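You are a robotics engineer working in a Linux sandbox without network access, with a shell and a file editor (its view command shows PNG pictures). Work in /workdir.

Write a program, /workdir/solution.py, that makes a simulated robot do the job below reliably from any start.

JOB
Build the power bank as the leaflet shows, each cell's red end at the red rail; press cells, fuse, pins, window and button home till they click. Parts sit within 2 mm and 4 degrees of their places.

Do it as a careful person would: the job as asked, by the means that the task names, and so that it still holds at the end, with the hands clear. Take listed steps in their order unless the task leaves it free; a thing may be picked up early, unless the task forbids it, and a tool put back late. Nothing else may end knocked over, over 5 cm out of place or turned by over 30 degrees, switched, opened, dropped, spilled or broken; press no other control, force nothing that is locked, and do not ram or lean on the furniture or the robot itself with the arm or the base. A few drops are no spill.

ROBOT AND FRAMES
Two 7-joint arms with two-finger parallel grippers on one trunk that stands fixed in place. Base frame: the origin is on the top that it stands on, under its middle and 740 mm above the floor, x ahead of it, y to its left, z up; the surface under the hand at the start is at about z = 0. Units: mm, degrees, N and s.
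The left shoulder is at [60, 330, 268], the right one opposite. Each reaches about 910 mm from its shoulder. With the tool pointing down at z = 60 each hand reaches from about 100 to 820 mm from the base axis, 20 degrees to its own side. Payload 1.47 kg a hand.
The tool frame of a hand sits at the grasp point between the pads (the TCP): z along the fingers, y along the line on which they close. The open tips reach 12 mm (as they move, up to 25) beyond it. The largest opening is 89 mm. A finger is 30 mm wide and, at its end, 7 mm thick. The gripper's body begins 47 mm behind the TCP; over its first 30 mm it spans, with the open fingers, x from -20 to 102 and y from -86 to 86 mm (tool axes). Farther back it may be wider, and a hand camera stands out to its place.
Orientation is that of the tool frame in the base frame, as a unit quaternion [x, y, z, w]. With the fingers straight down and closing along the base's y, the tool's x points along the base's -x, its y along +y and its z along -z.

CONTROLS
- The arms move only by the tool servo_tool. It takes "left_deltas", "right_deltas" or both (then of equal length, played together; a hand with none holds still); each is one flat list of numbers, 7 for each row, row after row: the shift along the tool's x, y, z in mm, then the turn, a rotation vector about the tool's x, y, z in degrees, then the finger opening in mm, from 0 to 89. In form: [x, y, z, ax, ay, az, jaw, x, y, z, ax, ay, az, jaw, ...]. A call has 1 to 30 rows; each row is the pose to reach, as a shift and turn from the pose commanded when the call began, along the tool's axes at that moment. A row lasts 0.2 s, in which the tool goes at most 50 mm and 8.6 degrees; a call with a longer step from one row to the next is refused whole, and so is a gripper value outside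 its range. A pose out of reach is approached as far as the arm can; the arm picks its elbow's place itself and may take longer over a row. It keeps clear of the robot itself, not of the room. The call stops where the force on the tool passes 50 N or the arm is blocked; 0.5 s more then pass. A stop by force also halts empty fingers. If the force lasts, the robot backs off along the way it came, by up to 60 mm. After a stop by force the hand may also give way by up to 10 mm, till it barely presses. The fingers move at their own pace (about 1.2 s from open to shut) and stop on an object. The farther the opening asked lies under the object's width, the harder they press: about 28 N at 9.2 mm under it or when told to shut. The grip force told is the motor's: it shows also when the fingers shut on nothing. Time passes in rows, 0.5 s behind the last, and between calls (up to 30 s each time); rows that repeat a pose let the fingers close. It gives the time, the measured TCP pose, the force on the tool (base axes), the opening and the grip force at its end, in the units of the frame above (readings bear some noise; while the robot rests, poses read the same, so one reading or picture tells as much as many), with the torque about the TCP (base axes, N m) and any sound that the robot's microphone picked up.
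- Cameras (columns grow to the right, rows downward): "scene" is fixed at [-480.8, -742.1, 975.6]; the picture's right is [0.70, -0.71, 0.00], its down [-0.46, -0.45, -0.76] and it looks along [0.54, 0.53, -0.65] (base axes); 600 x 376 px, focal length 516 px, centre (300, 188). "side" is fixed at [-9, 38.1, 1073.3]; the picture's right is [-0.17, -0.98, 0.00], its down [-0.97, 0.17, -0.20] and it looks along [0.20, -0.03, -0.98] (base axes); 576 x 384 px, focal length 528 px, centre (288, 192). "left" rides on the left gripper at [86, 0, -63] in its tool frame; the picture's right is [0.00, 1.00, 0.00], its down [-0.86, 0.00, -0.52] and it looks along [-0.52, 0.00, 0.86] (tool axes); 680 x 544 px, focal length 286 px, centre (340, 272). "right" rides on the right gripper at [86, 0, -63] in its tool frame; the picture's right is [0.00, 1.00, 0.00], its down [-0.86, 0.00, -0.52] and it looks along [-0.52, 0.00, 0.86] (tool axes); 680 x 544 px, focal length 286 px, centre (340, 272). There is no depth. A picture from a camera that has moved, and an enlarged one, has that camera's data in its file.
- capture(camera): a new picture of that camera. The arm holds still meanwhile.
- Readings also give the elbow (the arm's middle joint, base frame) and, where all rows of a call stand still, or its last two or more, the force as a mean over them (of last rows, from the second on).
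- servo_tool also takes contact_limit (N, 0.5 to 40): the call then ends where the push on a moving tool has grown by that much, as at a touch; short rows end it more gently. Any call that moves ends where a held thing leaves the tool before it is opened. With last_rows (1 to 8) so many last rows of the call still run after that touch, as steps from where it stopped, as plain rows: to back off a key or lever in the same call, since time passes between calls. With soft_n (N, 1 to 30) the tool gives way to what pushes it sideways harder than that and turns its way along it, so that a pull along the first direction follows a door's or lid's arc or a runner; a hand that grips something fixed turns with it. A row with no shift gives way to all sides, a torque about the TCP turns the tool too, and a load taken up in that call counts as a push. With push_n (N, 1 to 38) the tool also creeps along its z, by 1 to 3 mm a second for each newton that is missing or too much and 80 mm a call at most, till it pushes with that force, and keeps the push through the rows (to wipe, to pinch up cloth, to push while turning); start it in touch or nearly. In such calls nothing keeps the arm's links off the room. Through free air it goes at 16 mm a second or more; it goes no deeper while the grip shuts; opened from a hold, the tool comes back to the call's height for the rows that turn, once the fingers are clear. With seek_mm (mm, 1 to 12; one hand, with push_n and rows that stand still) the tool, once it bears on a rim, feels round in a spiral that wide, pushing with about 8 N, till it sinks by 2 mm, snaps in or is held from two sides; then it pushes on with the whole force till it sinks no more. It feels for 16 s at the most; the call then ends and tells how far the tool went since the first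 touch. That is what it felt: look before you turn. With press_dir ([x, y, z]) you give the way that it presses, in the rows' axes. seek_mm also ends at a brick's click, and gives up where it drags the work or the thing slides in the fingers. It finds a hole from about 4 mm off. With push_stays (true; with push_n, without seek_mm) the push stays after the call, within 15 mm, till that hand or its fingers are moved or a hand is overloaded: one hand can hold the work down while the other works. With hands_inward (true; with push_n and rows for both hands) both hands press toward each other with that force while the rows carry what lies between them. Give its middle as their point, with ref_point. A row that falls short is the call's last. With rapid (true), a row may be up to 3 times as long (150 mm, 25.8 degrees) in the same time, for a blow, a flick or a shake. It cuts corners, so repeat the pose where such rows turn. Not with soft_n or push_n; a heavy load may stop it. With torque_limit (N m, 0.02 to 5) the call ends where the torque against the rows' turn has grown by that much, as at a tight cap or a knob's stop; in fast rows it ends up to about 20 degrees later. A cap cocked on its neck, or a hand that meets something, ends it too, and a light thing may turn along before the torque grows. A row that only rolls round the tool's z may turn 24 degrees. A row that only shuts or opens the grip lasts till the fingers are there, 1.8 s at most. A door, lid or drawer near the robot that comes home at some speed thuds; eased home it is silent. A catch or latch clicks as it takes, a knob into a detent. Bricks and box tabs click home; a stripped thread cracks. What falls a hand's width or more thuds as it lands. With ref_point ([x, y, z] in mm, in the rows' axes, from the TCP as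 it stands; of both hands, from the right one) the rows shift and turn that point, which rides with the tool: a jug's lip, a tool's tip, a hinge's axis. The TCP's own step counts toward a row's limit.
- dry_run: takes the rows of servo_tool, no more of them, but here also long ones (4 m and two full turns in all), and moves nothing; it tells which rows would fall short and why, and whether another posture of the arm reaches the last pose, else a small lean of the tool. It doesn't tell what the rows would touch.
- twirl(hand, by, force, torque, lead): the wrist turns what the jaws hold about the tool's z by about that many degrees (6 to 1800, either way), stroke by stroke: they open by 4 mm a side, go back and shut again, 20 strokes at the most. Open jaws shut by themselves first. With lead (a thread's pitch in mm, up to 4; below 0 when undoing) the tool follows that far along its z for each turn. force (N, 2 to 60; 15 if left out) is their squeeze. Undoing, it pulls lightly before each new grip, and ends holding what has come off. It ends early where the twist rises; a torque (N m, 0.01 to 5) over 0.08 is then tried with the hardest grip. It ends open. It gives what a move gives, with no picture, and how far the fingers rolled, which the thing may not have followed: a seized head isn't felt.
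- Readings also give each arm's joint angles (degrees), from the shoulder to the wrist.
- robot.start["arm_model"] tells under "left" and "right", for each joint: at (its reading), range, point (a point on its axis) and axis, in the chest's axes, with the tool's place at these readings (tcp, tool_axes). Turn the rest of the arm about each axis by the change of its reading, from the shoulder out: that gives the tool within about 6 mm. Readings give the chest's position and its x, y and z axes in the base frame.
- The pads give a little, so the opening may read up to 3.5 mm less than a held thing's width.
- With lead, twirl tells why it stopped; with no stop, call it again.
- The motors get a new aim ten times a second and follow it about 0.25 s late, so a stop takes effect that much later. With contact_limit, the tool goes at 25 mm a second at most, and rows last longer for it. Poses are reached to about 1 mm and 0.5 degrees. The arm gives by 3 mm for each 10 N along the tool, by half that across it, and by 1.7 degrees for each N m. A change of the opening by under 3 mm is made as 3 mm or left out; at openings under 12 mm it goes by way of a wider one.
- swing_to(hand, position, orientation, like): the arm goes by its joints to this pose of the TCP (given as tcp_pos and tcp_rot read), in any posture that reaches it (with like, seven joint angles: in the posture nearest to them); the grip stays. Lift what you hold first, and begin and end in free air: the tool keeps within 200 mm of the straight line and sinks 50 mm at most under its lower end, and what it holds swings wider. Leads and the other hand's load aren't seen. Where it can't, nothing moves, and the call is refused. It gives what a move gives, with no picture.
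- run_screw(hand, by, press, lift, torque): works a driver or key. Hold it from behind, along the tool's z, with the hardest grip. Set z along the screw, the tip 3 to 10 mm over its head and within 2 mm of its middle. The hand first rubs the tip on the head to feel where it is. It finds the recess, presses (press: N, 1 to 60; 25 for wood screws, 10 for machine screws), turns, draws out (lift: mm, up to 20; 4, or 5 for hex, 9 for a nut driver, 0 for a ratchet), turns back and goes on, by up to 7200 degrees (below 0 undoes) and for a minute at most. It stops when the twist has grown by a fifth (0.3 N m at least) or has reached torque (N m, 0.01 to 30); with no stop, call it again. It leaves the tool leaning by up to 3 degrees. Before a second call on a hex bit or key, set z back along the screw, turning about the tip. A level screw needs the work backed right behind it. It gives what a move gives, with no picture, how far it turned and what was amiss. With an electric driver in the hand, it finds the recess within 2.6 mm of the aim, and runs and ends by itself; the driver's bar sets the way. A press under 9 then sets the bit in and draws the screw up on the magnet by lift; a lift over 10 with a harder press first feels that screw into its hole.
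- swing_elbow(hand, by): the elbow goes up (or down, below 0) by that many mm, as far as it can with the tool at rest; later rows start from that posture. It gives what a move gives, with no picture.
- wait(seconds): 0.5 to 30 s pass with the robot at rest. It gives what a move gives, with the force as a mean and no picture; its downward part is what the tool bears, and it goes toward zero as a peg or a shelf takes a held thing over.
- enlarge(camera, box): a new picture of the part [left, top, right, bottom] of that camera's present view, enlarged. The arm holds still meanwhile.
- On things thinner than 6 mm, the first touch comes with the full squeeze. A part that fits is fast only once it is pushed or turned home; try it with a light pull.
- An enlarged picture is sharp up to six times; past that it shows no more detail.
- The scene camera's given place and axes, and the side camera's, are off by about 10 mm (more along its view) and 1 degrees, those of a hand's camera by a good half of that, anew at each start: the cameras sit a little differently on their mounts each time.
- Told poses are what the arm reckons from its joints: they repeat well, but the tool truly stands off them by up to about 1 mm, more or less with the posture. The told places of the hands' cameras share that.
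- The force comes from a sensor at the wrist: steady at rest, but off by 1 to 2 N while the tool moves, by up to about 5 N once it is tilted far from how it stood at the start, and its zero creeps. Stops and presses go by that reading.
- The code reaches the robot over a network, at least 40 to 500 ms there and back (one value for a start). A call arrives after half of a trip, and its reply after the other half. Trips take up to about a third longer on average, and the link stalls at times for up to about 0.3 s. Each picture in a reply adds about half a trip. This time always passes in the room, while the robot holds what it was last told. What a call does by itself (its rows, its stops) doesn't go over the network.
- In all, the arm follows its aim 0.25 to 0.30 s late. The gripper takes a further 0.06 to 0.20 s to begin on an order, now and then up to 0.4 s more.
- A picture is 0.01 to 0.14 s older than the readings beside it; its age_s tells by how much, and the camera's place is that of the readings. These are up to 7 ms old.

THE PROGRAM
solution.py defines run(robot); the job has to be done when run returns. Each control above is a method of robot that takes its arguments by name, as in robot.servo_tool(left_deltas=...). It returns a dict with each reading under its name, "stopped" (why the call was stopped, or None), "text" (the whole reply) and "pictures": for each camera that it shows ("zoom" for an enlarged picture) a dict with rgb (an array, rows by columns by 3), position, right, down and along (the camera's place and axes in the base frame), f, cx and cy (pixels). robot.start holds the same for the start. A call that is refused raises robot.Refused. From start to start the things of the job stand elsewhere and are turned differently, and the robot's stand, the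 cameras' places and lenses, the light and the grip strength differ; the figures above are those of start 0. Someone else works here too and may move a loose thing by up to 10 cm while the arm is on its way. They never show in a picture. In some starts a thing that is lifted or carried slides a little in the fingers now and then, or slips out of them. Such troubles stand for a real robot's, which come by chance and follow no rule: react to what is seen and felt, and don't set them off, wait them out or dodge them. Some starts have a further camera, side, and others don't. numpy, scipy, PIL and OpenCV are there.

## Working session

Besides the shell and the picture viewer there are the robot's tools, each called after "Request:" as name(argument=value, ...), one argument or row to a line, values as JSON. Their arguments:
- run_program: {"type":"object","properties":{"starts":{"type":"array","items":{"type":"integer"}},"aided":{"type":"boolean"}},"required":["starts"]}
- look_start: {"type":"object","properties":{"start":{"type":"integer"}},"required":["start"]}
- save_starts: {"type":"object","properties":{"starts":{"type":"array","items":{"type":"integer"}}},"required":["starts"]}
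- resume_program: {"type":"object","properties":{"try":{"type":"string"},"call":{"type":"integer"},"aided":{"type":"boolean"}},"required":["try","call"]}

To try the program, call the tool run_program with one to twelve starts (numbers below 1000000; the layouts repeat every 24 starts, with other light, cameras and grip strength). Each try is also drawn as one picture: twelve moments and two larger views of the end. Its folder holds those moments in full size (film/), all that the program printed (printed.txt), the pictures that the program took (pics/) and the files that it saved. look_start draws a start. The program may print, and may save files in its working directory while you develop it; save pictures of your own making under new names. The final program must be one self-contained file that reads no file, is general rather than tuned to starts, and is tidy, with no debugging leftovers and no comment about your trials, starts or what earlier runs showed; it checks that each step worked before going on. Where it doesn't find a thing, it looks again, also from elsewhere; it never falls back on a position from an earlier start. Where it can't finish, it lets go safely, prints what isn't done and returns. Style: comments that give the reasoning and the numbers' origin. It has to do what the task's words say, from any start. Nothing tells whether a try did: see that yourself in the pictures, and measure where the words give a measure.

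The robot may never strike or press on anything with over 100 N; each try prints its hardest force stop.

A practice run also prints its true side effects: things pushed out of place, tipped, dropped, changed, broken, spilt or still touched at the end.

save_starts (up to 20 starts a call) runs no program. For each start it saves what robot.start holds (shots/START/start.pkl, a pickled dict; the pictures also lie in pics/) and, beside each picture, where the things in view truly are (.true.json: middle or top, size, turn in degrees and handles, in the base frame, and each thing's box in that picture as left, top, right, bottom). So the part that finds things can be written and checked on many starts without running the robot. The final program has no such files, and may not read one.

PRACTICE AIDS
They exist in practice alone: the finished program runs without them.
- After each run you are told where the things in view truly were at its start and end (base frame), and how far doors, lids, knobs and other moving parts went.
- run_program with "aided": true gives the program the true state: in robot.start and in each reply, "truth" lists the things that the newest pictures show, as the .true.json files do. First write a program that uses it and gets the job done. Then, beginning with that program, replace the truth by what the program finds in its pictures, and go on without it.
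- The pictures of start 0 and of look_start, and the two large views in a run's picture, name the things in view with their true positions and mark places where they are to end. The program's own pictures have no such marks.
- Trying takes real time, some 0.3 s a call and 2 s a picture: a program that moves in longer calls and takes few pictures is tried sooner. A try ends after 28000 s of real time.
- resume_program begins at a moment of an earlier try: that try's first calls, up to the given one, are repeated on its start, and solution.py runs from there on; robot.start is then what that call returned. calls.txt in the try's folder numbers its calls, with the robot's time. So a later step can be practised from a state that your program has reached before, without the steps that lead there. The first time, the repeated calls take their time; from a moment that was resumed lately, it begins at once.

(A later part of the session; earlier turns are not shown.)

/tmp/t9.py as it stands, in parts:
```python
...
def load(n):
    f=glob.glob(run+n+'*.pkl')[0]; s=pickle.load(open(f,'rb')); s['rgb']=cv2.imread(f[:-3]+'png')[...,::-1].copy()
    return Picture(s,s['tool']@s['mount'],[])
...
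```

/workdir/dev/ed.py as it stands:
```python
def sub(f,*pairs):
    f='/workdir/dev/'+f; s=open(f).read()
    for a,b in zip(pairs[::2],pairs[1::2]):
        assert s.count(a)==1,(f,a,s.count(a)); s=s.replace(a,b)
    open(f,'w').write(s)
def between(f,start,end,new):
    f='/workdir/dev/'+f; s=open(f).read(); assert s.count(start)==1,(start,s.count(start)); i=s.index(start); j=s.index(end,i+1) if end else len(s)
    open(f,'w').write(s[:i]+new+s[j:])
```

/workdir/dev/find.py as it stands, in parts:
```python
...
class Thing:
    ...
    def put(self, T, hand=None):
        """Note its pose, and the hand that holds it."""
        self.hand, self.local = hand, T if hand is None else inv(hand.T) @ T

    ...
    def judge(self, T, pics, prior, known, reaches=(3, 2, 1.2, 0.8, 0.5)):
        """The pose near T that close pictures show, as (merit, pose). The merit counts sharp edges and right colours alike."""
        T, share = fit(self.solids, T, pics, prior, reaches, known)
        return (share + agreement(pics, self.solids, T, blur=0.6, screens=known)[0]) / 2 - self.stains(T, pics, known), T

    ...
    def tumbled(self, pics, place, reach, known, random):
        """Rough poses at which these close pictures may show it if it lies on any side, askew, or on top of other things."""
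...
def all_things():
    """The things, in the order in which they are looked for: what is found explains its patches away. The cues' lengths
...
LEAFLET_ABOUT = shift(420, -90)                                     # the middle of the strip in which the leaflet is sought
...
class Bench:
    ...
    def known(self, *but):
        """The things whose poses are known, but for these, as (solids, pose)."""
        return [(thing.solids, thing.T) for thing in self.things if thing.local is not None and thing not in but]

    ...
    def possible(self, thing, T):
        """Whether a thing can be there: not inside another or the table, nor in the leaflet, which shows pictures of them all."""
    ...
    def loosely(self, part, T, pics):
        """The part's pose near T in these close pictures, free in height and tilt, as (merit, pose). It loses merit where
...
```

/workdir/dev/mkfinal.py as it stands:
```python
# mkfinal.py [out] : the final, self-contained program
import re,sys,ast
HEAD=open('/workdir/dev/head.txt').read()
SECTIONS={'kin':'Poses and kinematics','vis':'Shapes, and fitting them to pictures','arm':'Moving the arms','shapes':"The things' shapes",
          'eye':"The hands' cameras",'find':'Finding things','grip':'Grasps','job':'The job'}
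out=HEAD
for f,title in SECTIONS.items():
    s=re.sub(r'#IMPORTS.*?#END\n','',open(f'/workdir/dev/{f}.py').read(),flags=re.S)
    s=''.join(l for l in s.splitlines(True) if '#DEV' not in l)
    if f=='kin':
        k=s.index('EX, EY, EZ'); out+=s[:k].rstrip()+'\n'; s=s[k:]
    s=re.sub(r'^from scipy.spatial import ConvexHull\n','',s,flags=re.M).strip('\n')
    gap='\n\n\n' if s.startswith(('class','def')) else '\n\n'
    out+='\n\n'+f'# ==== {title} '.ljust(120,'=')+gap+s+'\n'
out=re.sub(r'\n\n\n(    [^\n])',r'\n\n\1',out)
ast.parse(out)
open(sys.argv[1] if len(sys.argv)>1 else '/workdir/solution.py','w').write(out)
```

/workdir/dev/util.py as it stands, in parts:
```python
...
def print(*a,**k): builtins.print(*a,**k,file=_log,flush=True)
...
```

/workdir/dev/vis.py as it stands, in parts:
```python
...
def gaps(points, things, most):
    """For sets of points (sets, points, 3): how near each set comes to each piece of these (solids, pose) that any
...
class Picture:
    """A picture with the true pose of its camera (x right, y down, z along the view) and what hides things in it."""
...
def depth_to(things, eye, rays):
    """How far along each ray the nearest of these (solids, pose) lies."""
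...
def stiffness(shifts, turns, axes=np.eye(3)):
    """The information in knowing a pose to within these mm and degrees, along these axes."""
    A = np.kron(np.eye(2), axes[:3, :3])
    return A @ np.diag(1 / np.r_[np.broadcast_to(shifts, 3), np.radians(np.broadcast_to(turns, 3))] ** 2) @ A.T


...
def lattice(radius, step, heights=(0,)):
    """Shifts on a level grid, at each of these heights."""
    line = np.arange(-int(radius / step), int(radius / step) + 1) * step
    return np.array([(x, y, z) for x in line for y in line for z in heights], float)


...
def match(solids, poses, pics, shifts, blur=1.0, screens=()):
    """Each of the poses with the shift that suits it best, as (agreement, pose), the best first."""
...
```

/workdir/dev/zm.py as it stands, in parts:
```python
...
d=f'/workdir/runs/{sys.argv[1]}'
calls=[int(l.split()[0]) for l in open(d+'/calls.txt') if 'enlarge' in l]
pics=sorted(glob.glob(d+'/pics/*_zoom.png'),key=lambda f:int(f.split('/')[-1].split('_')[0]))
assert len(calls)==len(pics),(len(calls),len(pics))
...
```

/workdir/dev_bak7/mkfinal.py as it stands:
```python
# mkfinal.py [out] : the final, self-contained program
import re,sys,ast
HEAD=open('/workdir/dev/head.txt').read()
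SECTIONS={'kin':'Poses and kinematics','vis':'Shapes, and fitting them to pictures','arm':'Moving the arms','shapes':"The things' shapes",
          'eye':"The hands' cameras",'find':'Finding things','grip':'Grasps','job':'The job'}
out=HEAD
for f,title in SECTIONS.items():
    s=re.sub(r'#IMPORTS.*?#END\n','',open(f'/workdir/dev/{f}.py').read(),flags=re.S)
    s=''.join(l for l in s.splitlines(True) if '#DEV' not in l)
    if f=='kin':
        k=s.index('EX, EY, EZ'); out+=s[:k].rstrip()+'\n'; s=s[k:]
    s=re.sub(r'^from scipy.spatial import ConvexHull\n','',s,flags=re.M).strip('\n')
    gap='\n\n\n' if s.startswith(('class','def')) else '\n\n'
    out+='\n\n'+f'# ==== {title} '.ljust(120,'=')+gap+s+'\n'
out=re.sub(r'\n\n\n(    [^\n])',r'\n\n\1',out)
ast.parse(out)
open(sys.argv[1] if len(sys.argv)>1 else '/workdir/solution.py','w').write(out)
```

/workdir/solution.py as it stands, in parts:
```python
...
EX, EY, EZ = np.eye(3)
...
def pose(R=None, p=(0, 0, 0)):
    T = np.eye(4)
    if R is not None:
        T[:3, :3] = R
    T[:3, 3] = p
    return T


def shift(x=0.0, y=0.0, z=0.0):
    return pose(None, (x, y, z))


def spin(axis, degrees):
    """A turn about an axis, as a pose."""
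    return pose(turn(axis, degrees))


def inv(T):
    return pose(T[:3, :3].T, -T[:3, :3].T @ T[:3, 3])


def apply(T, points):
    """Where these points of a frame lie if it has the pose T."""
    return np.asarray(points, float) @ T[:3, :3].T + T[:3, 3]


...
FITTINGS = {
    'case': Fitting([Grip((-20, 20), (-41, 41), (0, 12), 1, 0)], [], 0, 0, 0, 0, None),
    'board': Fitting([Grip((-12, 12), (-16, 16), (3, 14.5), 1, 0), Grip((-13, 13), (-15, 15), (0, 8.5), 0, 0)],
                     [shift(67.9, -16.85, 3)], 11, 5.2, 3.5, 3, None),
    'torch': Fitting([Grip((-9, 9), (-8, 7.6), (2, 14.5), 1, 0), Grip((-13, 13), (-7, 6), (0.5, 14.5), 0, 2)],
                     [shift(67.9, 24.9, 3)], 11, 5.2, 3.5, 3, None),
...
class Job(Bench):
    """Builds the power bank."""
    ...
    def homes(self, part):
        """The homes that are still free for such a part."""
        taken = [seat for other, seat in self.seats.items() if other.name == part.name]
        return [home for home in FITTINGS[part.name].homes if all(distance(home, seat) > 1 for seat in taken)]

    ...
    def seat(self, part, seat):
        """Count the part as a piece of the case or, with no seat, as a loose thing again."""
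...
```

View /tmp/a.png

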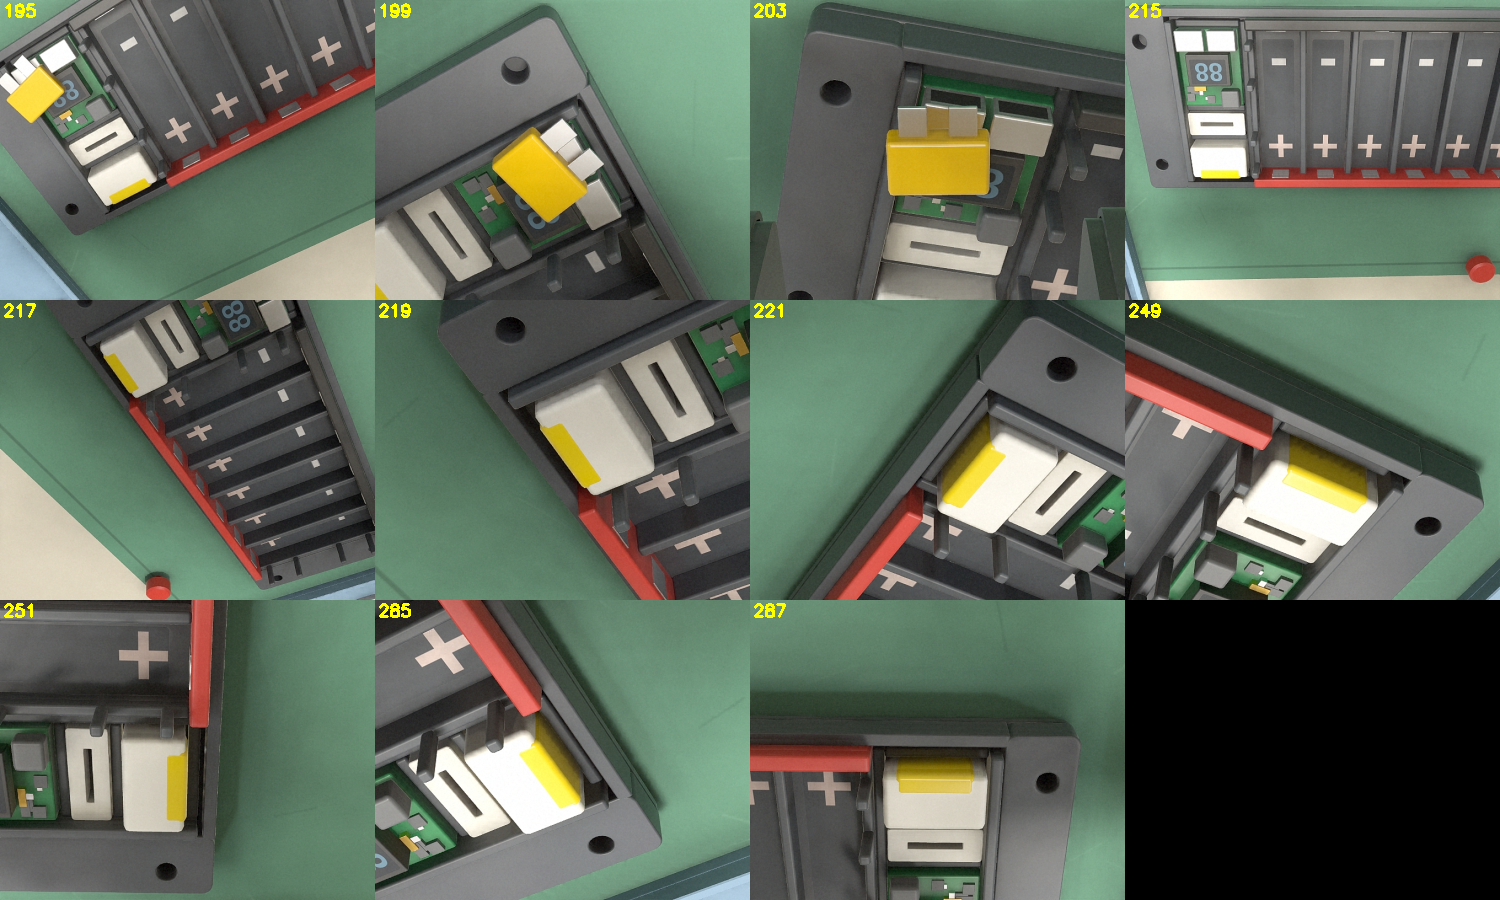

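```bash
cd /workdir; sed -n 1,333p dev/find.py | grep -v "#DEV" | cut -c1-175 | sed -n 25,330p
```

```text
        self.radius = np.linalg.norm(self.points - self.middle, axis=1).max()
        self.skin = np.vstack([np.linspace(*ends, int(np.linalg.norm(ends[1] - ends[0]) / 3) + 2) for s in solids for ends in s.ends])
        self.big = self.radius > 100
        self.hand = self.local = None
        self.last = None                                            # where it was when it was lost
        self.tries = self.misses = 0                                # how often it was its turn, and how often a grasp failed
        self.clicked = False

    @property
    def T(self):
        return self.local if self.hand is None else self.hand.T @ self.local

    @property
    def place(self):
        return apply(self.T, self.middle)

    def put(self, T, hand=None):
        """Note its pose, and the hand that holds it."""
        self.hand, self.local = hand, T if hand is None else inv(hand.T) @ T

    def lose(self):
        """Forget its pose, but not where to look for it."""
        self.last = self.place + (self.hand.overrun if self.hand else 0)
        self.hand = self.local = None

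    def leeway(self, height=0.7, askew=False):
        """How far a fit may take it from a rough pose: the larger it is, the flatter it lies, unless it may have fallen askew."""
        return stiffness((10, 10, height), (0.1, 0.1, 10) if self.big and not askew else (4, 4, 10) if self.radius > 25 else 12)

    def levelled(self, T, level):
        """The pose nearest to T in which it rests squarely on a level face at that height."""
        up, k = T[2, :3], np.abs(T[2, :3]).argmax()
        side = np.eye(3)[k] * np.sign(up[k]) if self.period or k == 2 else unit(up * (1, 1, 0))
        flat = pose(T[:3, :3] @ Rotation.align_vectors([up], [side])[0].as_matrix(), apply(T, self.middle)) @ shift(*-self.middle)
        return shift(z=level - apply(flat, self.points)[:, 2].min()) @ flat

    def judge(self, T, pics, prior, known, reaches=(3, 2, 1.2, 0.8, 0.5)):
        """The pose near T that close pictures show, as (merit, pose). The merit counts sharp edges and right colours alike."""
        T, share = fit(self.solids, T, pics, prior, reaches, known)
        return (share + agreement(pics, self.solids, T, blur=0.6, screens=known)[0]) / 2 - self.stains(T, pics, known), T

    def stains(self, T, pics, known):
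        """What speaks against this pose of a part whose outline is the same several ways round: the mm² of its body that
        show the marking's colour, and the other way about, which glare can do too. The torch's lens shows 40 mm² at least."""
        if self.name not in MARKINGS:
            return 0.0
        marks, area = [s for s in self.solids if s.colour == MARKINGS[self.name][0]], 0
        for pic in pics:
            rays = apply(T, self.middle) + lattice(self.radius, 1) @ pic.T[:3, :3].T - pic.eye
            front = depth_to([(self.solids, T)], pic.eye, rays) + 1 / np.linalg.norm(rays, axis=1)
            pixels = pic.project(pic.eye + rays)
            shown = (front < depth_to([*known, *pic.screens], pic.eye, rays)) & pic.inside(pixels)
            marked, plain = (shown & (sample(pic.like(colour), pixels[None])[0] > 0.5) for colour in MARKINGS[self.name])
            near = np.array([depth_to([(marks, shift(*step) @ T)], pic.eye, rays) < front for step in lattice(1, 1) @ pic.T[:3, :3].T])
            area += np.sum(marked & ~near.any(axis=0)) + 0.25 * np.sum(plain & near.all(axis=0))
        return min(0.01 * area / len(pics), 0.4)

    def locate(self, pics, spot, point, known, radius, angle=None):
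        """Its best pose with that spot of it within radius of the point, as (agreement, pose). angle: that of its sides."""
        found = []
        for up in self.ups:
            period = (self.period or 1) if up in (UP, DOWN) else 360
            yaws = np.arange(0, period, min(20, 280 / self.radius))
            if angle is not None:
                yaws = [angle + a + d for a in range(0, period, 90) for d in (-2, 0, 2)]
            poses = [pose(turn(EZ, yaw) @ resting(up), point) @ shift(*-np.asarray(spot, float)) for yaw in yaws]
            poses = [shift(z=-apply(T, self.points)[:, 2].min()) @ T for T in poses]
            found += match(self.solids, poses, pics, lattice(radius, max(1.5, radius / 6), self.levels), max(1.6, radius / 8))[:1]
        best = max(score for score, _ in found)
        poses = [fit(self.solids, T, pics, self.leeway(), screens=known)[0] for score, T in found if score > max(0.15, 0.7 * best)]
        found = [(agreement(pics, self.solids, T, blur=0.6, screens=known)[0] - 0.5 * self.stains(T, pics, known), T) for T in poses]
        return max(found or [(0, None)], key=lambda f: f[0])

    def perches(self, pics, place, reach, known, step):
        """The spots within reach of this place at which the middle of its body may lie after a fall: a little above the
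        table or what stands on it, and where every picture shows one of its colours."""
        sky, ground = np.r_[place[:2], 5000], place * (1, 1, 0) + lattice(reach, step)
        below = 5000 * (1 - np.minimum(depth_to(known, sky, ground - sky), 1))
        side, body = int(np.sqrt(len(below))), np.sort(self.solids[0].high - self.solids[0].low) / 2
        beside = cv2.dilate(below.reshape(side, side), np.ones((2 * int(0.7 * self.radius / step) + 1,) * 2)).ravel()
        spots = ground[:, None] + (below[:, None] + np.arange(body[0] - step * (0.5 + 3 * self.big), 30, step))[..., None] * EZ
        fits = spots[..., 2] < np.minimum(beside, below + 15)[:, None] + min(body[2], body[0] + 8) + step
        tints = {s.colour for s in self.solids if s.colour in COLOURS} | ({'white'} if self.name == 'torch' else set())
        for pic in pics:
            fits &= np.max([sample(pic.like(tint), pic.project(spots)) for tint in tints], axis=0) > 0.3
        return spots[fits][np.argsort(np.linalg.norm((spots[fits] - place)[:, :2], axis=1))[:6000]]

    def tumbled(self, pics, place, reach, known, random):
        """Rough poses at which these close pictures may show it if it lies on any side, askew, or on top of other things."""
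        step, body = np.clip(self.radius / 9, 2, 4), self.solids[0].middle
        spots = self.perches(pics, place, reach, known, step)
        if not len(spots):
            return []
        middle, found = np.median(spots, axis=0), []
        ups = self.ups if self.radius > 50 else {*self.ups, UP, DOWN, *FLANKS}         # long flat things land as they were held
        turns = [turn(EZ, yaw) @ resting(up) for up in ups for yaw in np.arange(0, 360, min(20, 400 / self.radius))]
        if self.big:                                                # with one long side on the case, the lid leans by 15 degrees
            turns += [R @ turn(EX, 15 * a) for R in turns for a in SIDES]
        else:
            turns += [Rotation.from_rotvec(random.normal(0, min(0.3, 7 / self.radius), 3)).as_matrix() @ R for R in turns]
        poses = [pose(R, middle) @ shift(*-body) for R in turns if np.ptp(self.points @ R[2]) < 50]        # long things don't stand
        scores = np.array([agreement(pics, self.solids, T, spots - middle, 0.8 * step).astype(np.float32) for T in poses])
        for _ in range(6):                                          # look-alikes may lie near, so several places get their turn
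            near = np.linalg.norm(spots - spots[scores.max(axis=0).argmax()], axis=1) < 4 * step
            for k in np.argsort(-scores[:, near].max(axis=1))[:4]:
                T = shift(*spots[near][scores[k, near].argmax()] - middle) @ poses[k]
                for size in (step, step, step / 2, step / 2):
                    pivot, angle = shift(*apply(T, body)), min(5, 90 / self.radius) * size
                    nearby = [pivot @ spin(axis, a) @ inv(pivot) @ T for axis in np.eye(3) for a in (-angle, angle)]
                    T = match(self.solids, [T, *nearby], pics, size * lattice(1, 0.5, (-1, 0, 1)), 0.8 * size)[0][1]
                found.append(T)
            scores[:, near] = 0
        return found

    def candidates(self, pics, known):
        """Poses at which the pictures may show this thing, as (agreement, pose)."""
        found = []
        for colour, shortest, longest, thin, spot in self.cues:
            alike = [(solids, T) for solids, T in known
                     if solids not in (LID_TRAY, PARTS_TRAY) and any(s.colour == colour for s in solids)]
            height, tried = np.mean(self.levels) + (spot[2] if self.big else 7), []
            for middle, length, angle in patches(pics, colour, height, alike, thin):
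                if shortest < length < longest and all(np.linalg.norm(middle - p) > 6 for p in tried):
                    tried.append(middle)
                    long = self.radius > 50
                    found.append(self.locate(best_views(pics, middle), spot, middle, known, 15 if long else 7.5, angle if long else None))
        return found


def best_views(pics, point, n=3):
    """The pictures that show this point, the steepest first."""
    showing = [pic for pic in pics
               if pic.inside(pic.project(point)) and np.isinf(depth_to(pic.screens, pic.eye, np.array([point - pic.eye]))[0])]
    return sorted(showing or pics, key=lambda pic: -unit(pic.eye - point)[2])[:n]


def all_things():
    """The things, in the order in which they are looked for: what is found explains its patches away. The cues' lengths
    bracket the pieces' own sizes, and the levels are those of the table, the trays' floors and their stands."""
    rolling = [UP, (0, 1, 0.35), (0, 1, 0), (0, 1, -0.35), DOWN]    # on its side, a thing with a head leans by 20 degrees
    return ([Thing('case', CASE, [('red', 70, 160, 1, (-16.5, 35.4, 18)), ('grey', 170, 250, 21, (0, 0, 12))], levels=(0,)),
             Thing('parts tray', PARTS_TRAY, [('blue', 200, 300, 3, (0, 0, 4))], levels=(0,)),
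             Thing('lid tray', LID_TRAY, [('blue', 200, 300, 3, (0, 0, 4))], levels=(0,)),
             Thing('lid', LID, [('grey', 150, 240, 21, (0, 0, 18))])]
            + [Thing('pad', PAD, [('white', 100, 160, 7, (0, 0, 5))], period=180, levels=(0, 4, 11)) for _ in range(2)]
            + [Thing('cell', CELL, [('red', 10, 45, 3, (0, 0, 27))], [(0, 1, -0.17), (0, 1, 0), (0, 1, 0.17)], 0, (0, 5)) for _ in range(6)]
            + [Thing('pin', PIN, [('orange', 8, 45, 5, (0, 0, 6))], rolling, 0) for _ in range(4)]
            + [Thing('button', BUTTON, [('red', 8, 30, 5, (0, 0, 4))], rolling, 0),
               Thing('torch', TORCH, [('yellow', 8, 30, 1, (0, 6.5, 14))]),
               Thing('fuse', FUSE, [('yellow', 8, 35, 3, (0, 0, 6))], [UP, (0, 1, 0), DOWN, (1, 0, 0)], 180, (0, 4, 5.6)),
               Thing('board', BOARD, [('black', 8, 50, 5, (0, 0, 13)), ('pcb', 15, 50, 1, (0, 3, 8))]),
               Thing('window', WINDOW, [('black', 10, 35, 7, (0, 0, 6)), ('glass', 10, 35, 7, (0, 0, 6))], period=90, levels=(0, 4, 6))])


GOOD = 0.6                                                          # the merit of a part that is plainly at the pose tried
SURE = 0.4                                                          # things agree by 0.5 to 0.9, look-alikes by less
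LEAFLET_ABOUT = shift(420, -90)                                     # the middle of the strip in which the leaflet is sought
SPOTS = (('right', (260, -300)), ('left', (240, -20)), ('left', (260, 170)), ('left', (250, 340)))     # these cover the table


class Bench:
    """The robot, and what it knows of the things on the table."""

    def __init__(self, robot):
        self.rig = Rig(robot, Hand)
        self.things = all_things()
        self.case, *self.trays, self.lid = self.things[:4]
        self.leaflet, self.leaflet_score = LEAFLET_ABOUT, 0.0
        self.doubts = []                                            # (name, place) where a closer look has not borne a find out
        self.random = np.random.default_rng(2)

    def known(self, *but):
        """The things whose poses are known, but for these, as (solids, pose)."""
        return [(thing.solids, thing.T) for thing in self.things if thing.local is not None and thing not in but]

    def over_case(self, points, margin=0.0):
        """Whether any of these points is over the case."""
        half = np.add((104, 41), margin)
        return self.case.local is not None and (np.abs(apply(inv(self.case.T), points)[..., :2]) < half).all(axis=-1).any()

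    def covered(self):
        """Whether the lid, though not fitted, has fallen on the case or may have."""
        lid = self.lid
        if lid.local is None:
            return lid.last is not None and self.over_case(lid.last, 60)
        return lid in self.things and self.over_case(apply(lid.T, lid.skin), -3)

    def level_at(self, point):
        """The height of the table or the tray's floor under this point."""
        floors = [(tray.solids[0], apply(inv(tray.T), point)) for tray in self.trays if tray.local is not None]
        return max([floor.high[2] for floor, at in floors if (np.abs(at[:2]) < floor.high[:2]).all()], default=0)

    def overlook(self, hand, spot, stray=0.0):
        """A panorama of the table round this spot, from a viewpoint that strays by about so many mm. From 270 mm it shows
        two pixels a mm, enough for the smallest part."""
        point = np.array([*(spot + self.random.normal(0, stray, 2)), 0])
        yaws = self.random.permutation(12)[:4 if stray else 12] * 30
        hand.go_to_any([hand.facing(point, 270, yaw, tilt, 0.1) for yaw in yaws for tilt in (15, 25)])
        return hand.panorama()

    def calibrate(self):
        """Find each camera's place on its hand, by its own fingers and by the case seen from all round."""
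        hands = self.rig.right, self.rig.left
        for hand in hands:
            hand.find_fingers()
        for stray in (0, 30, 60, 60):
            self.search([self.overlook(hands[0], (220, -80), stray)], [self.case])
            if self.case.T is not None:
                break
        else:
            raise Failed('the case is nowhere to be seen')
        for hand in hands:
            pics = []
            for yaw in range(0, 360, 90):
                with contextlib.suppress(NoWay):
                    hand.go_to_any([hand.facing(self.case.T[:3, 3], 190, yaw + d, tilt) for d in (-30, 0, 30) for tilt in (-10, 0, 10)])
                    pics.append(hand.picture(apply(self.case.T, self.case.points * 1.1)))
            self.case.put(hand.calibrate(self.case.T, pics))

    def possible(self, thing, T):
        """Whether a thing can be there: not inside another or the table, nor in the leaflet, which shows pictures of them all."""
        place = apply(T, thing.middle)
        x, y, _ = apply(inv(self.leaflet), place)
        if x > 0 and abs(y) < 210 + 0.3 * x or place[2] < -2:
            return False
        if thing.big:
            return thing not in self.trays or all(t.local is None or np.linalg.norm(place - t.place) > 60 for t in self.trays)
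        body, trays = thing.solids[0], [(tray.solids, tray.T) for tray in self.trays if tray.local is not None]
        # The fuse on its stand looks like a torch that is sunk in that stand, so the body's core must not be deep in one.
        core = np.vstack(np.linspace(body.middle, (body.points + body.middle) / 2, 4))
        return (gaps(apply(T, [[body.middle]]), self.known(thing, *self.trays) + ARM_FEET, 5).min() > 0.8
                and gaps(apply(T, core)[None], trays, 5).min() > -2.6)

    def doubted(self, thing, T):
        """How often a thing of this kind was sought in vain at that pose."""
        return sum(name == thing.name and np.linalg.norm(apply(T, thing.middle) - place) < 12 for name, place in self.doubts)

    def find_leaflet(self, pics):
        """Place the leaflet by its white lower edge. It stands across the back of the table, turned by up to 6 degrees."""
        poses = [LEAFLET_ABOUT @ spin(EZ, a) for a in np.arange(-7, 7.1, 0.5)]
        shifts = np.array([(x, y, 0) for x in np.arange(-30, 31, 1.5) for y in range(-135, 136, 3)])
        score, T = match(LEAFLET_FOOT, poses, pics, shifts, 1.5)[0]
        if score > self.leaflet_score:
            self.leaflet, self.leaflet_score = T, score

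    def search(self, pics, things, wanted=None):
        """Look in the pictures for those of these things that are lost; harder for those of the wanted name, as a closer
        look will follow, and for the trays, which their parts hide. Each vain look at a place counts against it."""
        for name in dict.fromkeys(thing.name for thing in things if thing.local is None):
            lost = [thing for thing in things if thing.name == name and thing.local is None]
            found = [(score, T) for score, T in lost[0].candidates(pics, self.known()) if T is not None]
            for score, T in sorted(((score - 0.12 * self.doubted(lost[0], T), T) for score, T in found), key=lambda f: -f[0]):
                if lost and score > SURE * (0.7 if lost[0] in self.trays or name == wanted else 1) and self.possible(lost[0], T):
                    lost.pop().put(T)

    def survey(self, stray=0.0, wanted=None):
        """Look over the whole table: forget what is no longer at its place, and find what is lost."""
        pics = []
        for name, spot in SPOTS:
            for hand in sorted(self.rig.arms, key=lambda hand: hand.name != name):
                with contextlib.suppress(NoWay):
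                    pics.append(self.overlook(hand, spot, stray))
                    break
        if self.leaflet_score < SURE:
            self.find_leaflet(pics)
        for thing in self.things:
            if thing.local is not None and not (thing is self.case and self.covered()):
                views = best_views(pics, thing.place)
                T = fit(thing.solids, thing.T, views, thing.leeway(), screens=self.known(thing))[0]
                if agreement(views, thing.solids, T, blur=0.6, screens=self.known(thing))[0] < 0.75 * SURE:
                    thing.lose()
        self.search(pics, self.things, wanted)

    def close_ups(self, place, reach):
        """Two close pictures of what lies within reach of this place, from sides at least 30 degrees apart. The left hand
        takes them unless the place is at the table's right end; if they can't be had from near, then from farther off."""
        hands, pics = sorted(self.rig.arms, key=lambda hand: hand.chain.side * (-170 - place[1])), []
        for hand, ranges in [(hand, ranges) for hand in hands for ranges in ((130, 160), (200, 250))]:
            views = [hand.facing(place, far + reach, yaw, tilt, 0.1) for yaw in range(0, 360, 30)
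                     for far, tilt in ((ranges[0], 0), (ranges[0], 25), (ranges[1], 45), (ranges[1], -15))]
            with contextlib.suppress(NoWay):
                while len(pics) < 2:
                    hand.go_to_any([T for T in views
                                    if all(unit((T @ hand.mount)[:3, 3] - place) @ unit(pic.eye - place) < 0.86 for pic in pics)])
                    pics.append(hand.picture(around(place[None], reach)))
        if not pics:
            raise NoWay('no camera gets there')
        return pics

    def loosely(self, part, T, pics):
        """The part's pose near T in these close pictures, free in height and tilt, as (merit, pose). It loses merit where
        it would sink into something or hang in the air."""
        known = self.known(part)
        merit, T = part.judge(T, pics, part.leeway(2, part is self.lid), known)
        skin = apply(T, part.skin)
        off = abs(min(skin[:, 2].min(), gaps(skin[None], known, 6).min()))
        return merit - 0.1 * (len(pics) < 2) - np.clip(0.04 * (off - 1), 0, 0.12), T

    def fallen(self, part, pics, place, reach):
        """The best pose, as (merit, pose), of a part that may lie anyhow within reach of this place."""
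        found = [self.loosely(part, T, pics) for T in part.tumbled(pics, place, reach, self.known(part), self.random)]
        return max([f for f in found if self.possible(part, f[1])] + [(0, None)], key=lambda f: f[0])
```

```bash
cd /workdir; grep -n -A22 "^def gaps" dev/*.py | cut -d- -f3- | cut -c1-170; grep -n -B1 -A12 "def placed" dev/vis.py | cut -c1-170; cat dev/tl.py; cat dev/dv.py | head -52; cat runs/053_start148/pics/010_zoom.json | head -c 900
```

```text
dev/vis.py:48:def gaps(points, things, most):
    """For sets of points (sets, points, 3): how near each set comes to each piece of these (solids, pose) that any
    comes nearer than most. Below 0 is inside."""
    found = [np.full(len(points), float(most))]
    low, high = points.min(axis=0), points.max(axis=0)
    centres, spread = (low + high) / 2, np.linalg.norm(high - low, axis=1, keepdims=True) / 2
    for solids, T in things:
        local = apply(inv(T), centres)[:, None]
        outside = np.maximum(np.maximum([s.low for s in solids] - local, local - [s.high for s in solids]), 0)
        near = np.linalg.norm(outside, axis=2) < spread + 1.5 * most
        for k in np.nonzero(near.any(axis=0))[0]:
            planes = (solids[k].planes @ inv(T)).astype(np.float32)
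            these = points[:, near[:, k]].astype(np.float32).reshape(-1, 3)
            gap = (planes[:, :3] @ these.T + planes[:, 3:]).max(axis=0).reshape(len(points), -1).min(axis=1)
            found.append(np.minimum(gap, most))
    return np.array(found)


def box(x, y, z, colour=None, bevel=0.0, corner=0.0, weight=1.0, longest=np.inf):
    """A box between these bounds; bevel cuts all its edges, corner rounds the upright ones."""
    middle, half = np.mean([x, y, z], axis=1), np.abs(np.diff([x, y, z])[:, 0]) / 2
    signs = np.array([(a, b, c) for a in (-1, 1) for b in (-1, 1) for c in (-1, 1)])
    if corner:
35-
36:    def placed(self, T, weight=1.0):
37-        """A copy at the pose T, with its weight scaled."""
38-        return Solid(apply(T, self.points), self.colour, self.weight * weight, self.longest)
39-
40-    def entry(self, eye, rays):
41-        """How far along each ray (in its lengths) it enters this piece; inf where it passes by."""
42-        rate = rays @ self.planes[:, :3].T
43-        at = -(self.planes[:, :3] @ eye + self.planes[:, 3]) / np.where(np.abs(rate) < 1e-9, 1e-9, rate)
44-        enter, leave = np.where(rate < -1e-9, at, 0).max(axis=1), np.where(rate >= -1e-9, at, np.inf).min(axis=1)
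45-        return np.where(enter < leave, enter, np.inf)
46-
47-
48-def gaps(points, things, most):
from dv import *
import find, job, time
from job import *
find.dump=lambda *a:0
L=[]; find.print=lambda *a: L.append(a)
def one(f):
    d=load('/workdir/runs/'+f); run=f.split('/')[0]
    pics=[lp(f'/workdir/runs/{run}/{n}.png') for n in d['pics']]
    B=Job.__new__(Job); B.things=all_things(); B.doubts=[]; B.leaflet=d['leaflet']; B.case,*B.trays,B.lid=B.things[:4]; B.random=np.random.default_rng(1); B.seats={}
    for name,s in d['seats']: B.seat(next(t for t in B.things if t.name==name),s)
    rest=list(B.things)
    for name,T in d['things']: t=next(t for t in rest if t.name==name); rest.remove(t); t.put(T)
    part=next(t for t in B.things if t.name==d['name'] and t.local is None)
    t0=time.time(); m,T=B.fallen(part,pics,d['place'],d['reach'])
    print(f,round(m,2),None if T is None else (apply(T,part.middle).round(),T[2,:3]),round(time.time()-t0),flush=True)
if __name__=='__main__':
    from multiprocessing import Pool
    cv2.setNumThreads(1)
    with Pool(2) as p: p.map(one,sys.argv[1:],1)
import sys,glob,pickle
sys.path.insert(0,'/workdir/dev')
from shapes import *
np.set_printoptions(precision=2,suppress=True,linewidth=200)
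def load(f): return pickle.load(open(f,'rb'))
MOUNT=pose(np.column_stack([EY,turn(EY,-31.14)@-EX,turn(EY,-31.14)@EZ]),(86.2,0,-62.7))
def told(p): return pose(Rotation.from_matrix(np.array([p['right'],p['down'],p['along']]).T).as_matrix(),p['position'])
def tool(p):
    T=told(p)@inv(MOUNT); T[:3,3]=p['T'][:3,3]; return T
def overlay(pic,things,scale=1,col=(255,0,255),spacing=0.7):
    im=cv2.resize(pic.rgb,None,fx=scale,fy=scale,interpolation=cv2.INTER_CUBIC) if scale!=1 else pic.rgb.copy()
    for i,(solids,T) in enumerate(things):
        w,px,n,k=visible_outline(pic,solids,T,spacing,[t for j,t in enumerate(things) if j!=i])
        for u in (px+0.5)*scale-0.5:
            im[int(round(u[1])),int(round(u[0]))]=col
    return im
def show(ims,cols=3,f='/tmp/a.png'):
    h=max(i.shape[0] for i in ims); w=max(i.shape[1] for i in ims)
    rows=-(-len(ims)//cols); W=np.zeros((rows*h,cols*w,3),np.uint8)
    for k,i in enumerate(ims): W[k//cols*h:k//cols*h+i.shape[0],k%cols*w:k%cols*w+i.shape[1]]=i
    cv2.imwrite(f,W[...,::-1])
def rect(pic,T,z,xr,yr,s=3,grid=20):
    x,y=np.meshgrid(np.arange(xr[0],xr[1],1/s),np.arange(yr[1],yr[0],-1/s))
    im=(255*sample(pic.rgb,pic.project(apply(T,np.dstack([x,y,0*x+z]))))).astype(np.uint8)
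    for g in range(int(np.ceil(xr[0]/grid))*grid,int(xr[1]),grid):
        u=int((g-xr[0])*s); im[::4,u]=(255,255,0); cv2.putText(im,str(g),(u+2,12),0,.4,(255,0,255),1)
    for g in range(int(np.ceil(yr[0]/grid))*grid+grid,int(yr[1]),grid):
        v=int((yr[1]-g)*s); im[v,::4]=(255,255,0); cv2.putText(im,str(g),(2,v-2),0,.4,(255,0,255),1)
    return im
def lp(f,mount=None):
    f=f[:-4]; d=load(f+'.pkl'); d['rgb']=cv2.imread(f+'.png')[...,::-1].copy(); d['T']=d['tool']
    pic=Picture(d,d['tool']@(d['mount'] if mount is None else mount),[(fingers(round(d['gap'],1)),d['tool']),(fingers(round(d['ogap'],1)),d['oT'])]); pic.tool=d['tool']; pic.d=d; pic.name=f.split('/')[-1]; return pic

import json
def truth(n):
    seen={}
    for f in glob.glob(f'/workdir/shots/{n%24}/pics/*.true.json'):
        for t in json.load(open(f))['things']: seen[(t['name'],tuple(t['centre']))]=t
    return list(seen.values())
def mosaic(pics,z=5,xr=(90,450),yr=(-440,470),s=1.5):
    y,x=np.meshgrid(np.arange(yr[1],yr[0],-1/s),np.arange(xr[1],xr[0],-1/s)); P=np.dstack([x,y,0*x+z]); best=np.zeros(x.shape); im=np.zeros(x.shape+(3,),np.uint8)
    for p in pics:
        px=p.project(P); w=p.inside(px)*sample(uncovered(p,()),px)*unit(p.eye-P)[...,2]; m=w>best; im[m]=255*sample(p.rgb,px)[m]; best=np.maximum(best,w)
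    return im

def crop(p,P,r=22,n=150,things=()):
    u=p.project(np.array(P,float)); h=r*p.scale(P); g=np.linspace(-h,h,n); px=np.dstack(np.meshgrid(u[0]+g,u[1]+g)); im=(255*sample(p.rgb,px)).astype(np.uint8)
    for so,T in things:
        for v in (visible_outline(p,so,T,0.8)[1]-u+h)*(n-1)/(2*h):
            if 0<=v[0]<n-1 and 0<=v[1]<n-1: im[int(round(v[1])),int(round(v[0]))]=(255,0,255)
    return im
{"position": [198.5, -572.0, 325.6], "right": [-0.001, 1.0, -0.001], "down": [0.3553, 0.0013, 0.9348], "along": [0.9348, 0.0005, -0.3553], "f": 664.8, "cx": 721.8, "cy": -83.1, "age_s": 0.027}
```

```bash
cd /workdir/dev; export OMP_NUM_THREADS=1 OPENBLAS_NUM_THREADS=1 PYTHONPATH=$PYTHONPATH:.:.. PYTHONDONTWRITEBYTECODE=1; grep -n -A12 "^def depth_to" vis.py | cut -c1-150; grep -n -A16 "^class Picture" vis.py | cut -c1-150
cat > tm.py <<'E'
# tm.py : the fuse's look-alike, from a final try's pictures
import json,glob,sys,cv2,numpy as np
import solution as S
from solution import *
np.set_printoptions(precision=2,suppress=True,linewidth=200)
d='/workdir/runs/053_start148'
calls=[int(l.split()[0]) for l in open(d+'/calls.txt') if 'enlarge' in l]
m=dict(zip(calls,sorted(glob.glob(d+'/pics/*_zoom.png'),key=lambda f:int(f.split('/')[-1].split('_')[0]))))
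def bench():
    B=Job.__new__(Job); B.things=all_things(); B.doubts=[]; B.leaflet=LEAFLET_ABOUT; B.case,*B.trays,B.lid=B.things[:4]; B.random=np.random.default_rng(1); B.seats={}
    for n in ('board','torch'): B.seat(next(t for t in B.things if t.name==n),FITTINGS[n].homes[0])
    B.case.put(shift(200,-72)@spin(EZ,-91)); return B
def pic(B,n):
    j=json.load(open(m[n][:-4]+'.json')); j['rgb']=cv2.imread(m[n])[...,::-1].copy()
    T=pose(Rotation.from_matrix(np.array([j['right'],j['down'],j['along']]).T).as_matrix(),j['position'])
    p=Picture(j,T,[]); C=B.case.T
    K=match(B.case.solids,[C@spin(EZ,a) for a in (-1,0,1)],[p],lattice(10,1,(-4,0,4)),1.5)[0][1]
    mer,K=B.case.judge(K,[p],stiffness(4,0.7),())
    return Picture(j,C@inv(K)@T,[]),mer
def one(ns):
    B=bench(); pics,mer=zip(*[pic(B,n) for n in ns]); part=next(t for t in B.things if t.name=='fuse'); pics=list(pics)
    place=apply(B.case.T,(68,10,15))
    found=[B.loosely(part,T,pics) for T in part.tumbled(pics,place,45,B.known(part),B.random)]
    out=f'{ns} case {np.round(mer,2)}'
    for me,T in sorted(found,key=lambda f:-f[0])[:5]:
        out+=f'\n   {me:.2f} poss {B.possible(part,T)} at {apply(inv(B.case.T)@T,part.solids[0].middle)} up {T[2,:3]} pen {gaps(apply(T,part.skin)[None],B.known(part),6).min():.1f}'
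        if hasattr(B,'mimicked'): out+=f' mim {B.mimicked(part,T,pics):.2f}'
    print(out,flush=True)
if __name__=='__main__':
    from multiprocessing import Pool
    cv2.setNumThreads(1)
    with Pool(2) as p: p.map(one,[(215,217),(219,221),(249,251),(285,287),(195,199)],1)
E
python3 - <<'E'
from ed import *
sub('find.py','''        return max([f for f in found if self.possible(part, f[1])] + [(0, None)], key=lambda f: f[0])''',
'''        found = [(merit, T) for merit, T in found if self.possible(part, T) and self.mimicked(part, T, pics) < 0.5]
        return max(found + [(0, None)], key=lambda f: f[0])''',
'''    def fallen(self, part, pics, place, reach):''','''    def mimicked(self, part, T, pics):
        """How much of a fuse at that pose the pictures would show yellow without it. The torch's lens has the same colour
        and size, but a fuse that truly lies on it is mostly seen beside it."""
        if part.name != 'fuse':
            return 0.0
        body = part.solids[0]
        core = apply(T, np.vstack(np.linspace(body.middle, body.points, 5)[1:-1]))
        lens = [(solids, at) for all_solids, at in self.known(part) if (solids := [s for s in all_solids if s.colour == body.colour])]
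        return np.mean([np.isfinite(depth_to(lens, pic.eye, core - pic.eye)) for pic in pics])

    def fallen(self, part, pics, place, reach):''')
E
cd ..; python3 dev/mkfinal.py; cd dev; time python3 tm.py
```

```text
148:def depth_to(things, eye, rays):
149-    """How far along each ray the nearest of these (solids, pose) lies."""
150-    t, ways = np.full(len(rays), np.inf), unit(rays)
151-    for solids, T in things:
152-        local_eye, local = apply(inv(T), eye), rays @ T[:3, :3]
153-        offsets = apply(T, [s.middle for s in solids]) - eye
154-        misses = (offsets ** 2).sum(axis=1)[:, None] - (offsets @ ways.T) ** 2
155-        near = misses < np.array([[s.radius ** 2] for s in solids])
156-        for k in np.nonzero(near.any(axis=1))[0]:
157-            t[near[k]] = np.minimum(t[near[k]], solids[k].entry(local_eye, local[near[k]]))
158-    return t
159-
160-
101:class Picture:
102-    """A picture with the true pose of its camera (x right, y down, z along the view) and what hides things in it."""
103-
104-    def __init__(self, shot, camera, screens=()):
105-        self.rgb = shot['rgb']
106-        self.f, self.centre = shot['f'], np.array([shot['cx'], shot['cy']]) - 0.5     # pixel (0, 0) has its middle at 0.5
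107-        self.T, self.screens = camera, list(screens)
108-        self.size = np.array(self.rgb.shape[1::-1])
109-        # the square root evens out the edges in the shade and those in the light; whole numbers save memory
110-        self.smooth = cv2.GaussianBlur((np.sqrt(np.arange(256) / 255 + 0.01) * 65000).astype(np.uint16)[self.rgb], (0, 0), 0.7)
111-        self.maps = {}
112-
113-    def like(self, colour):
114-        """How like that colour each pixel is, from 0 to 255."""
115-        if colour not in self.maps:
116-            planes = cv2.split(cv2.cvtColor(cv2.GaussianBlur(self.rgb, (0, 0), 0.6), cv2.COLOR_RGB2HSV_FULL))
117-            level = np.arange(256) / 256
(219, 221) case [0.76 0.71]
   0.49 poss True at [65.61 33.82 10.42] up [-0.91 -0.38 -0.17] pen -4.3 mim 0.65
   0.46 poss False at [64.03 34.23  9.66] up [0.87 0.48 0.12] pen -3.3 mim 0.67
   0.42 poss False at [70.67 -8.79 12.49] up [-0.87 -0.31 -0.37] pen -4.0 mim 0.00
   0.42 poss True at [59.94 33.35 11.41] up [-0.13 -0.2  -0.97] pen -2.7 mim 0.57
   0.40 poss False at [60.63 33.14 12.28] up [-0.95 -0.23  0.21] pen -2.0 mim 0.58
(215, 217) case [0.87 0.85]
   0.67 poss False at [73.63 33.03  6.43] up [ 0.05 -0.11 -0.99] pen -2.3 mim 0.76
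   0.61 poss True at [62.37 35.04 11.19] up [-0.26 -0.37 -0.89] pen -1.9 mim 0.44
   0.55 poss True at [61.05 34.69 12.18] up [-0.06 -0.38 -0.92] pen -2.0 mim 0.35
   0.55 poss True at [68.48 31.62 19.67] up [-0.06 -0.38 -0.92] pen -1.5 mim 0.50
   0.55 poss True at [65.3  31.84 19.22] up [-0.12 -0.38 -0.92] pen -1.5 mim 0.46
(249, 251) case [0.79 0.82]
   0.58 poss True at [68.42 34.04 12.76] up [-0.99  0.01 -0.13] pen -2.0 mim 0.46
   0.55 poss True at [69.46 33.98 13.08] up [-0.99  0.01 -0.11] pen -1.9 mim 0.47
   0.49 poss True at [70.66 34.   12.82] up [ 0.96 -0.01  0.28] pen -1.6 mim 0.44
   0.44 poss False at [75.53 -3.97  8.78] up [-0.9   0.42 -0.13] pen -3.5 mim 0.00
   0.43 poss True at [71.24 -3.59 17.95] up [-0.98 -0.15  0.09] pen -3.3 mim 0.00
(285, 287) case [0.79 0.78]
   0.75 poss False at [67.79 30.43 12.44] up [0.02 0.02 1.  ] pen -4.2 mim 1.00
   0.71 poss False at [71.65 29.63  8.31] up [0.99 0.06 0.1 ] pen -5.0 mim 0.92
   0.70 poss False at [71.05 30.37  8.59] up [ 1.   -0.02 -0.04] pen -4.3 mim 0.84
   0.61 poss True at [67.35 34.94 25.1 ] up [-0.8  -0.5  -0.33] pen -2.3 mim 0.81
   0.53 poss False at [67.6  30.98 15.6 ] up [0.83 0.34 0.43] pen -6.8 mim 1.00
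(195, 199) case [0.84 0.67]
   0.94 poss True at [ 75.65 -22.58  21.02] up [-0.01 -1.   -0.02] pen 0.3 mim 0.00
   0.94 poss True at [ 75.65 -22.58  21.03] up [ 0.01  1.   -0.02] pen 0.3 mim 0.00
   0.71 poss True at [ 75.44 -22.07  20.35] up [-0.01 -0.97  0.24] pen -1.6 mim 0.00
   0.70 poss True at [ 75.47 -22.14  20.45] up [0.01 0.98 0.21] pen -1.3 mim 0.00
   0.59 poss True at [ 79.3  -21.52  24.73] up [ 0.97 -0.24 -0.03] pen 0.2 mim 0.00
real	0m10.534s
user	0m16.744s
sys	0m0.189s
```

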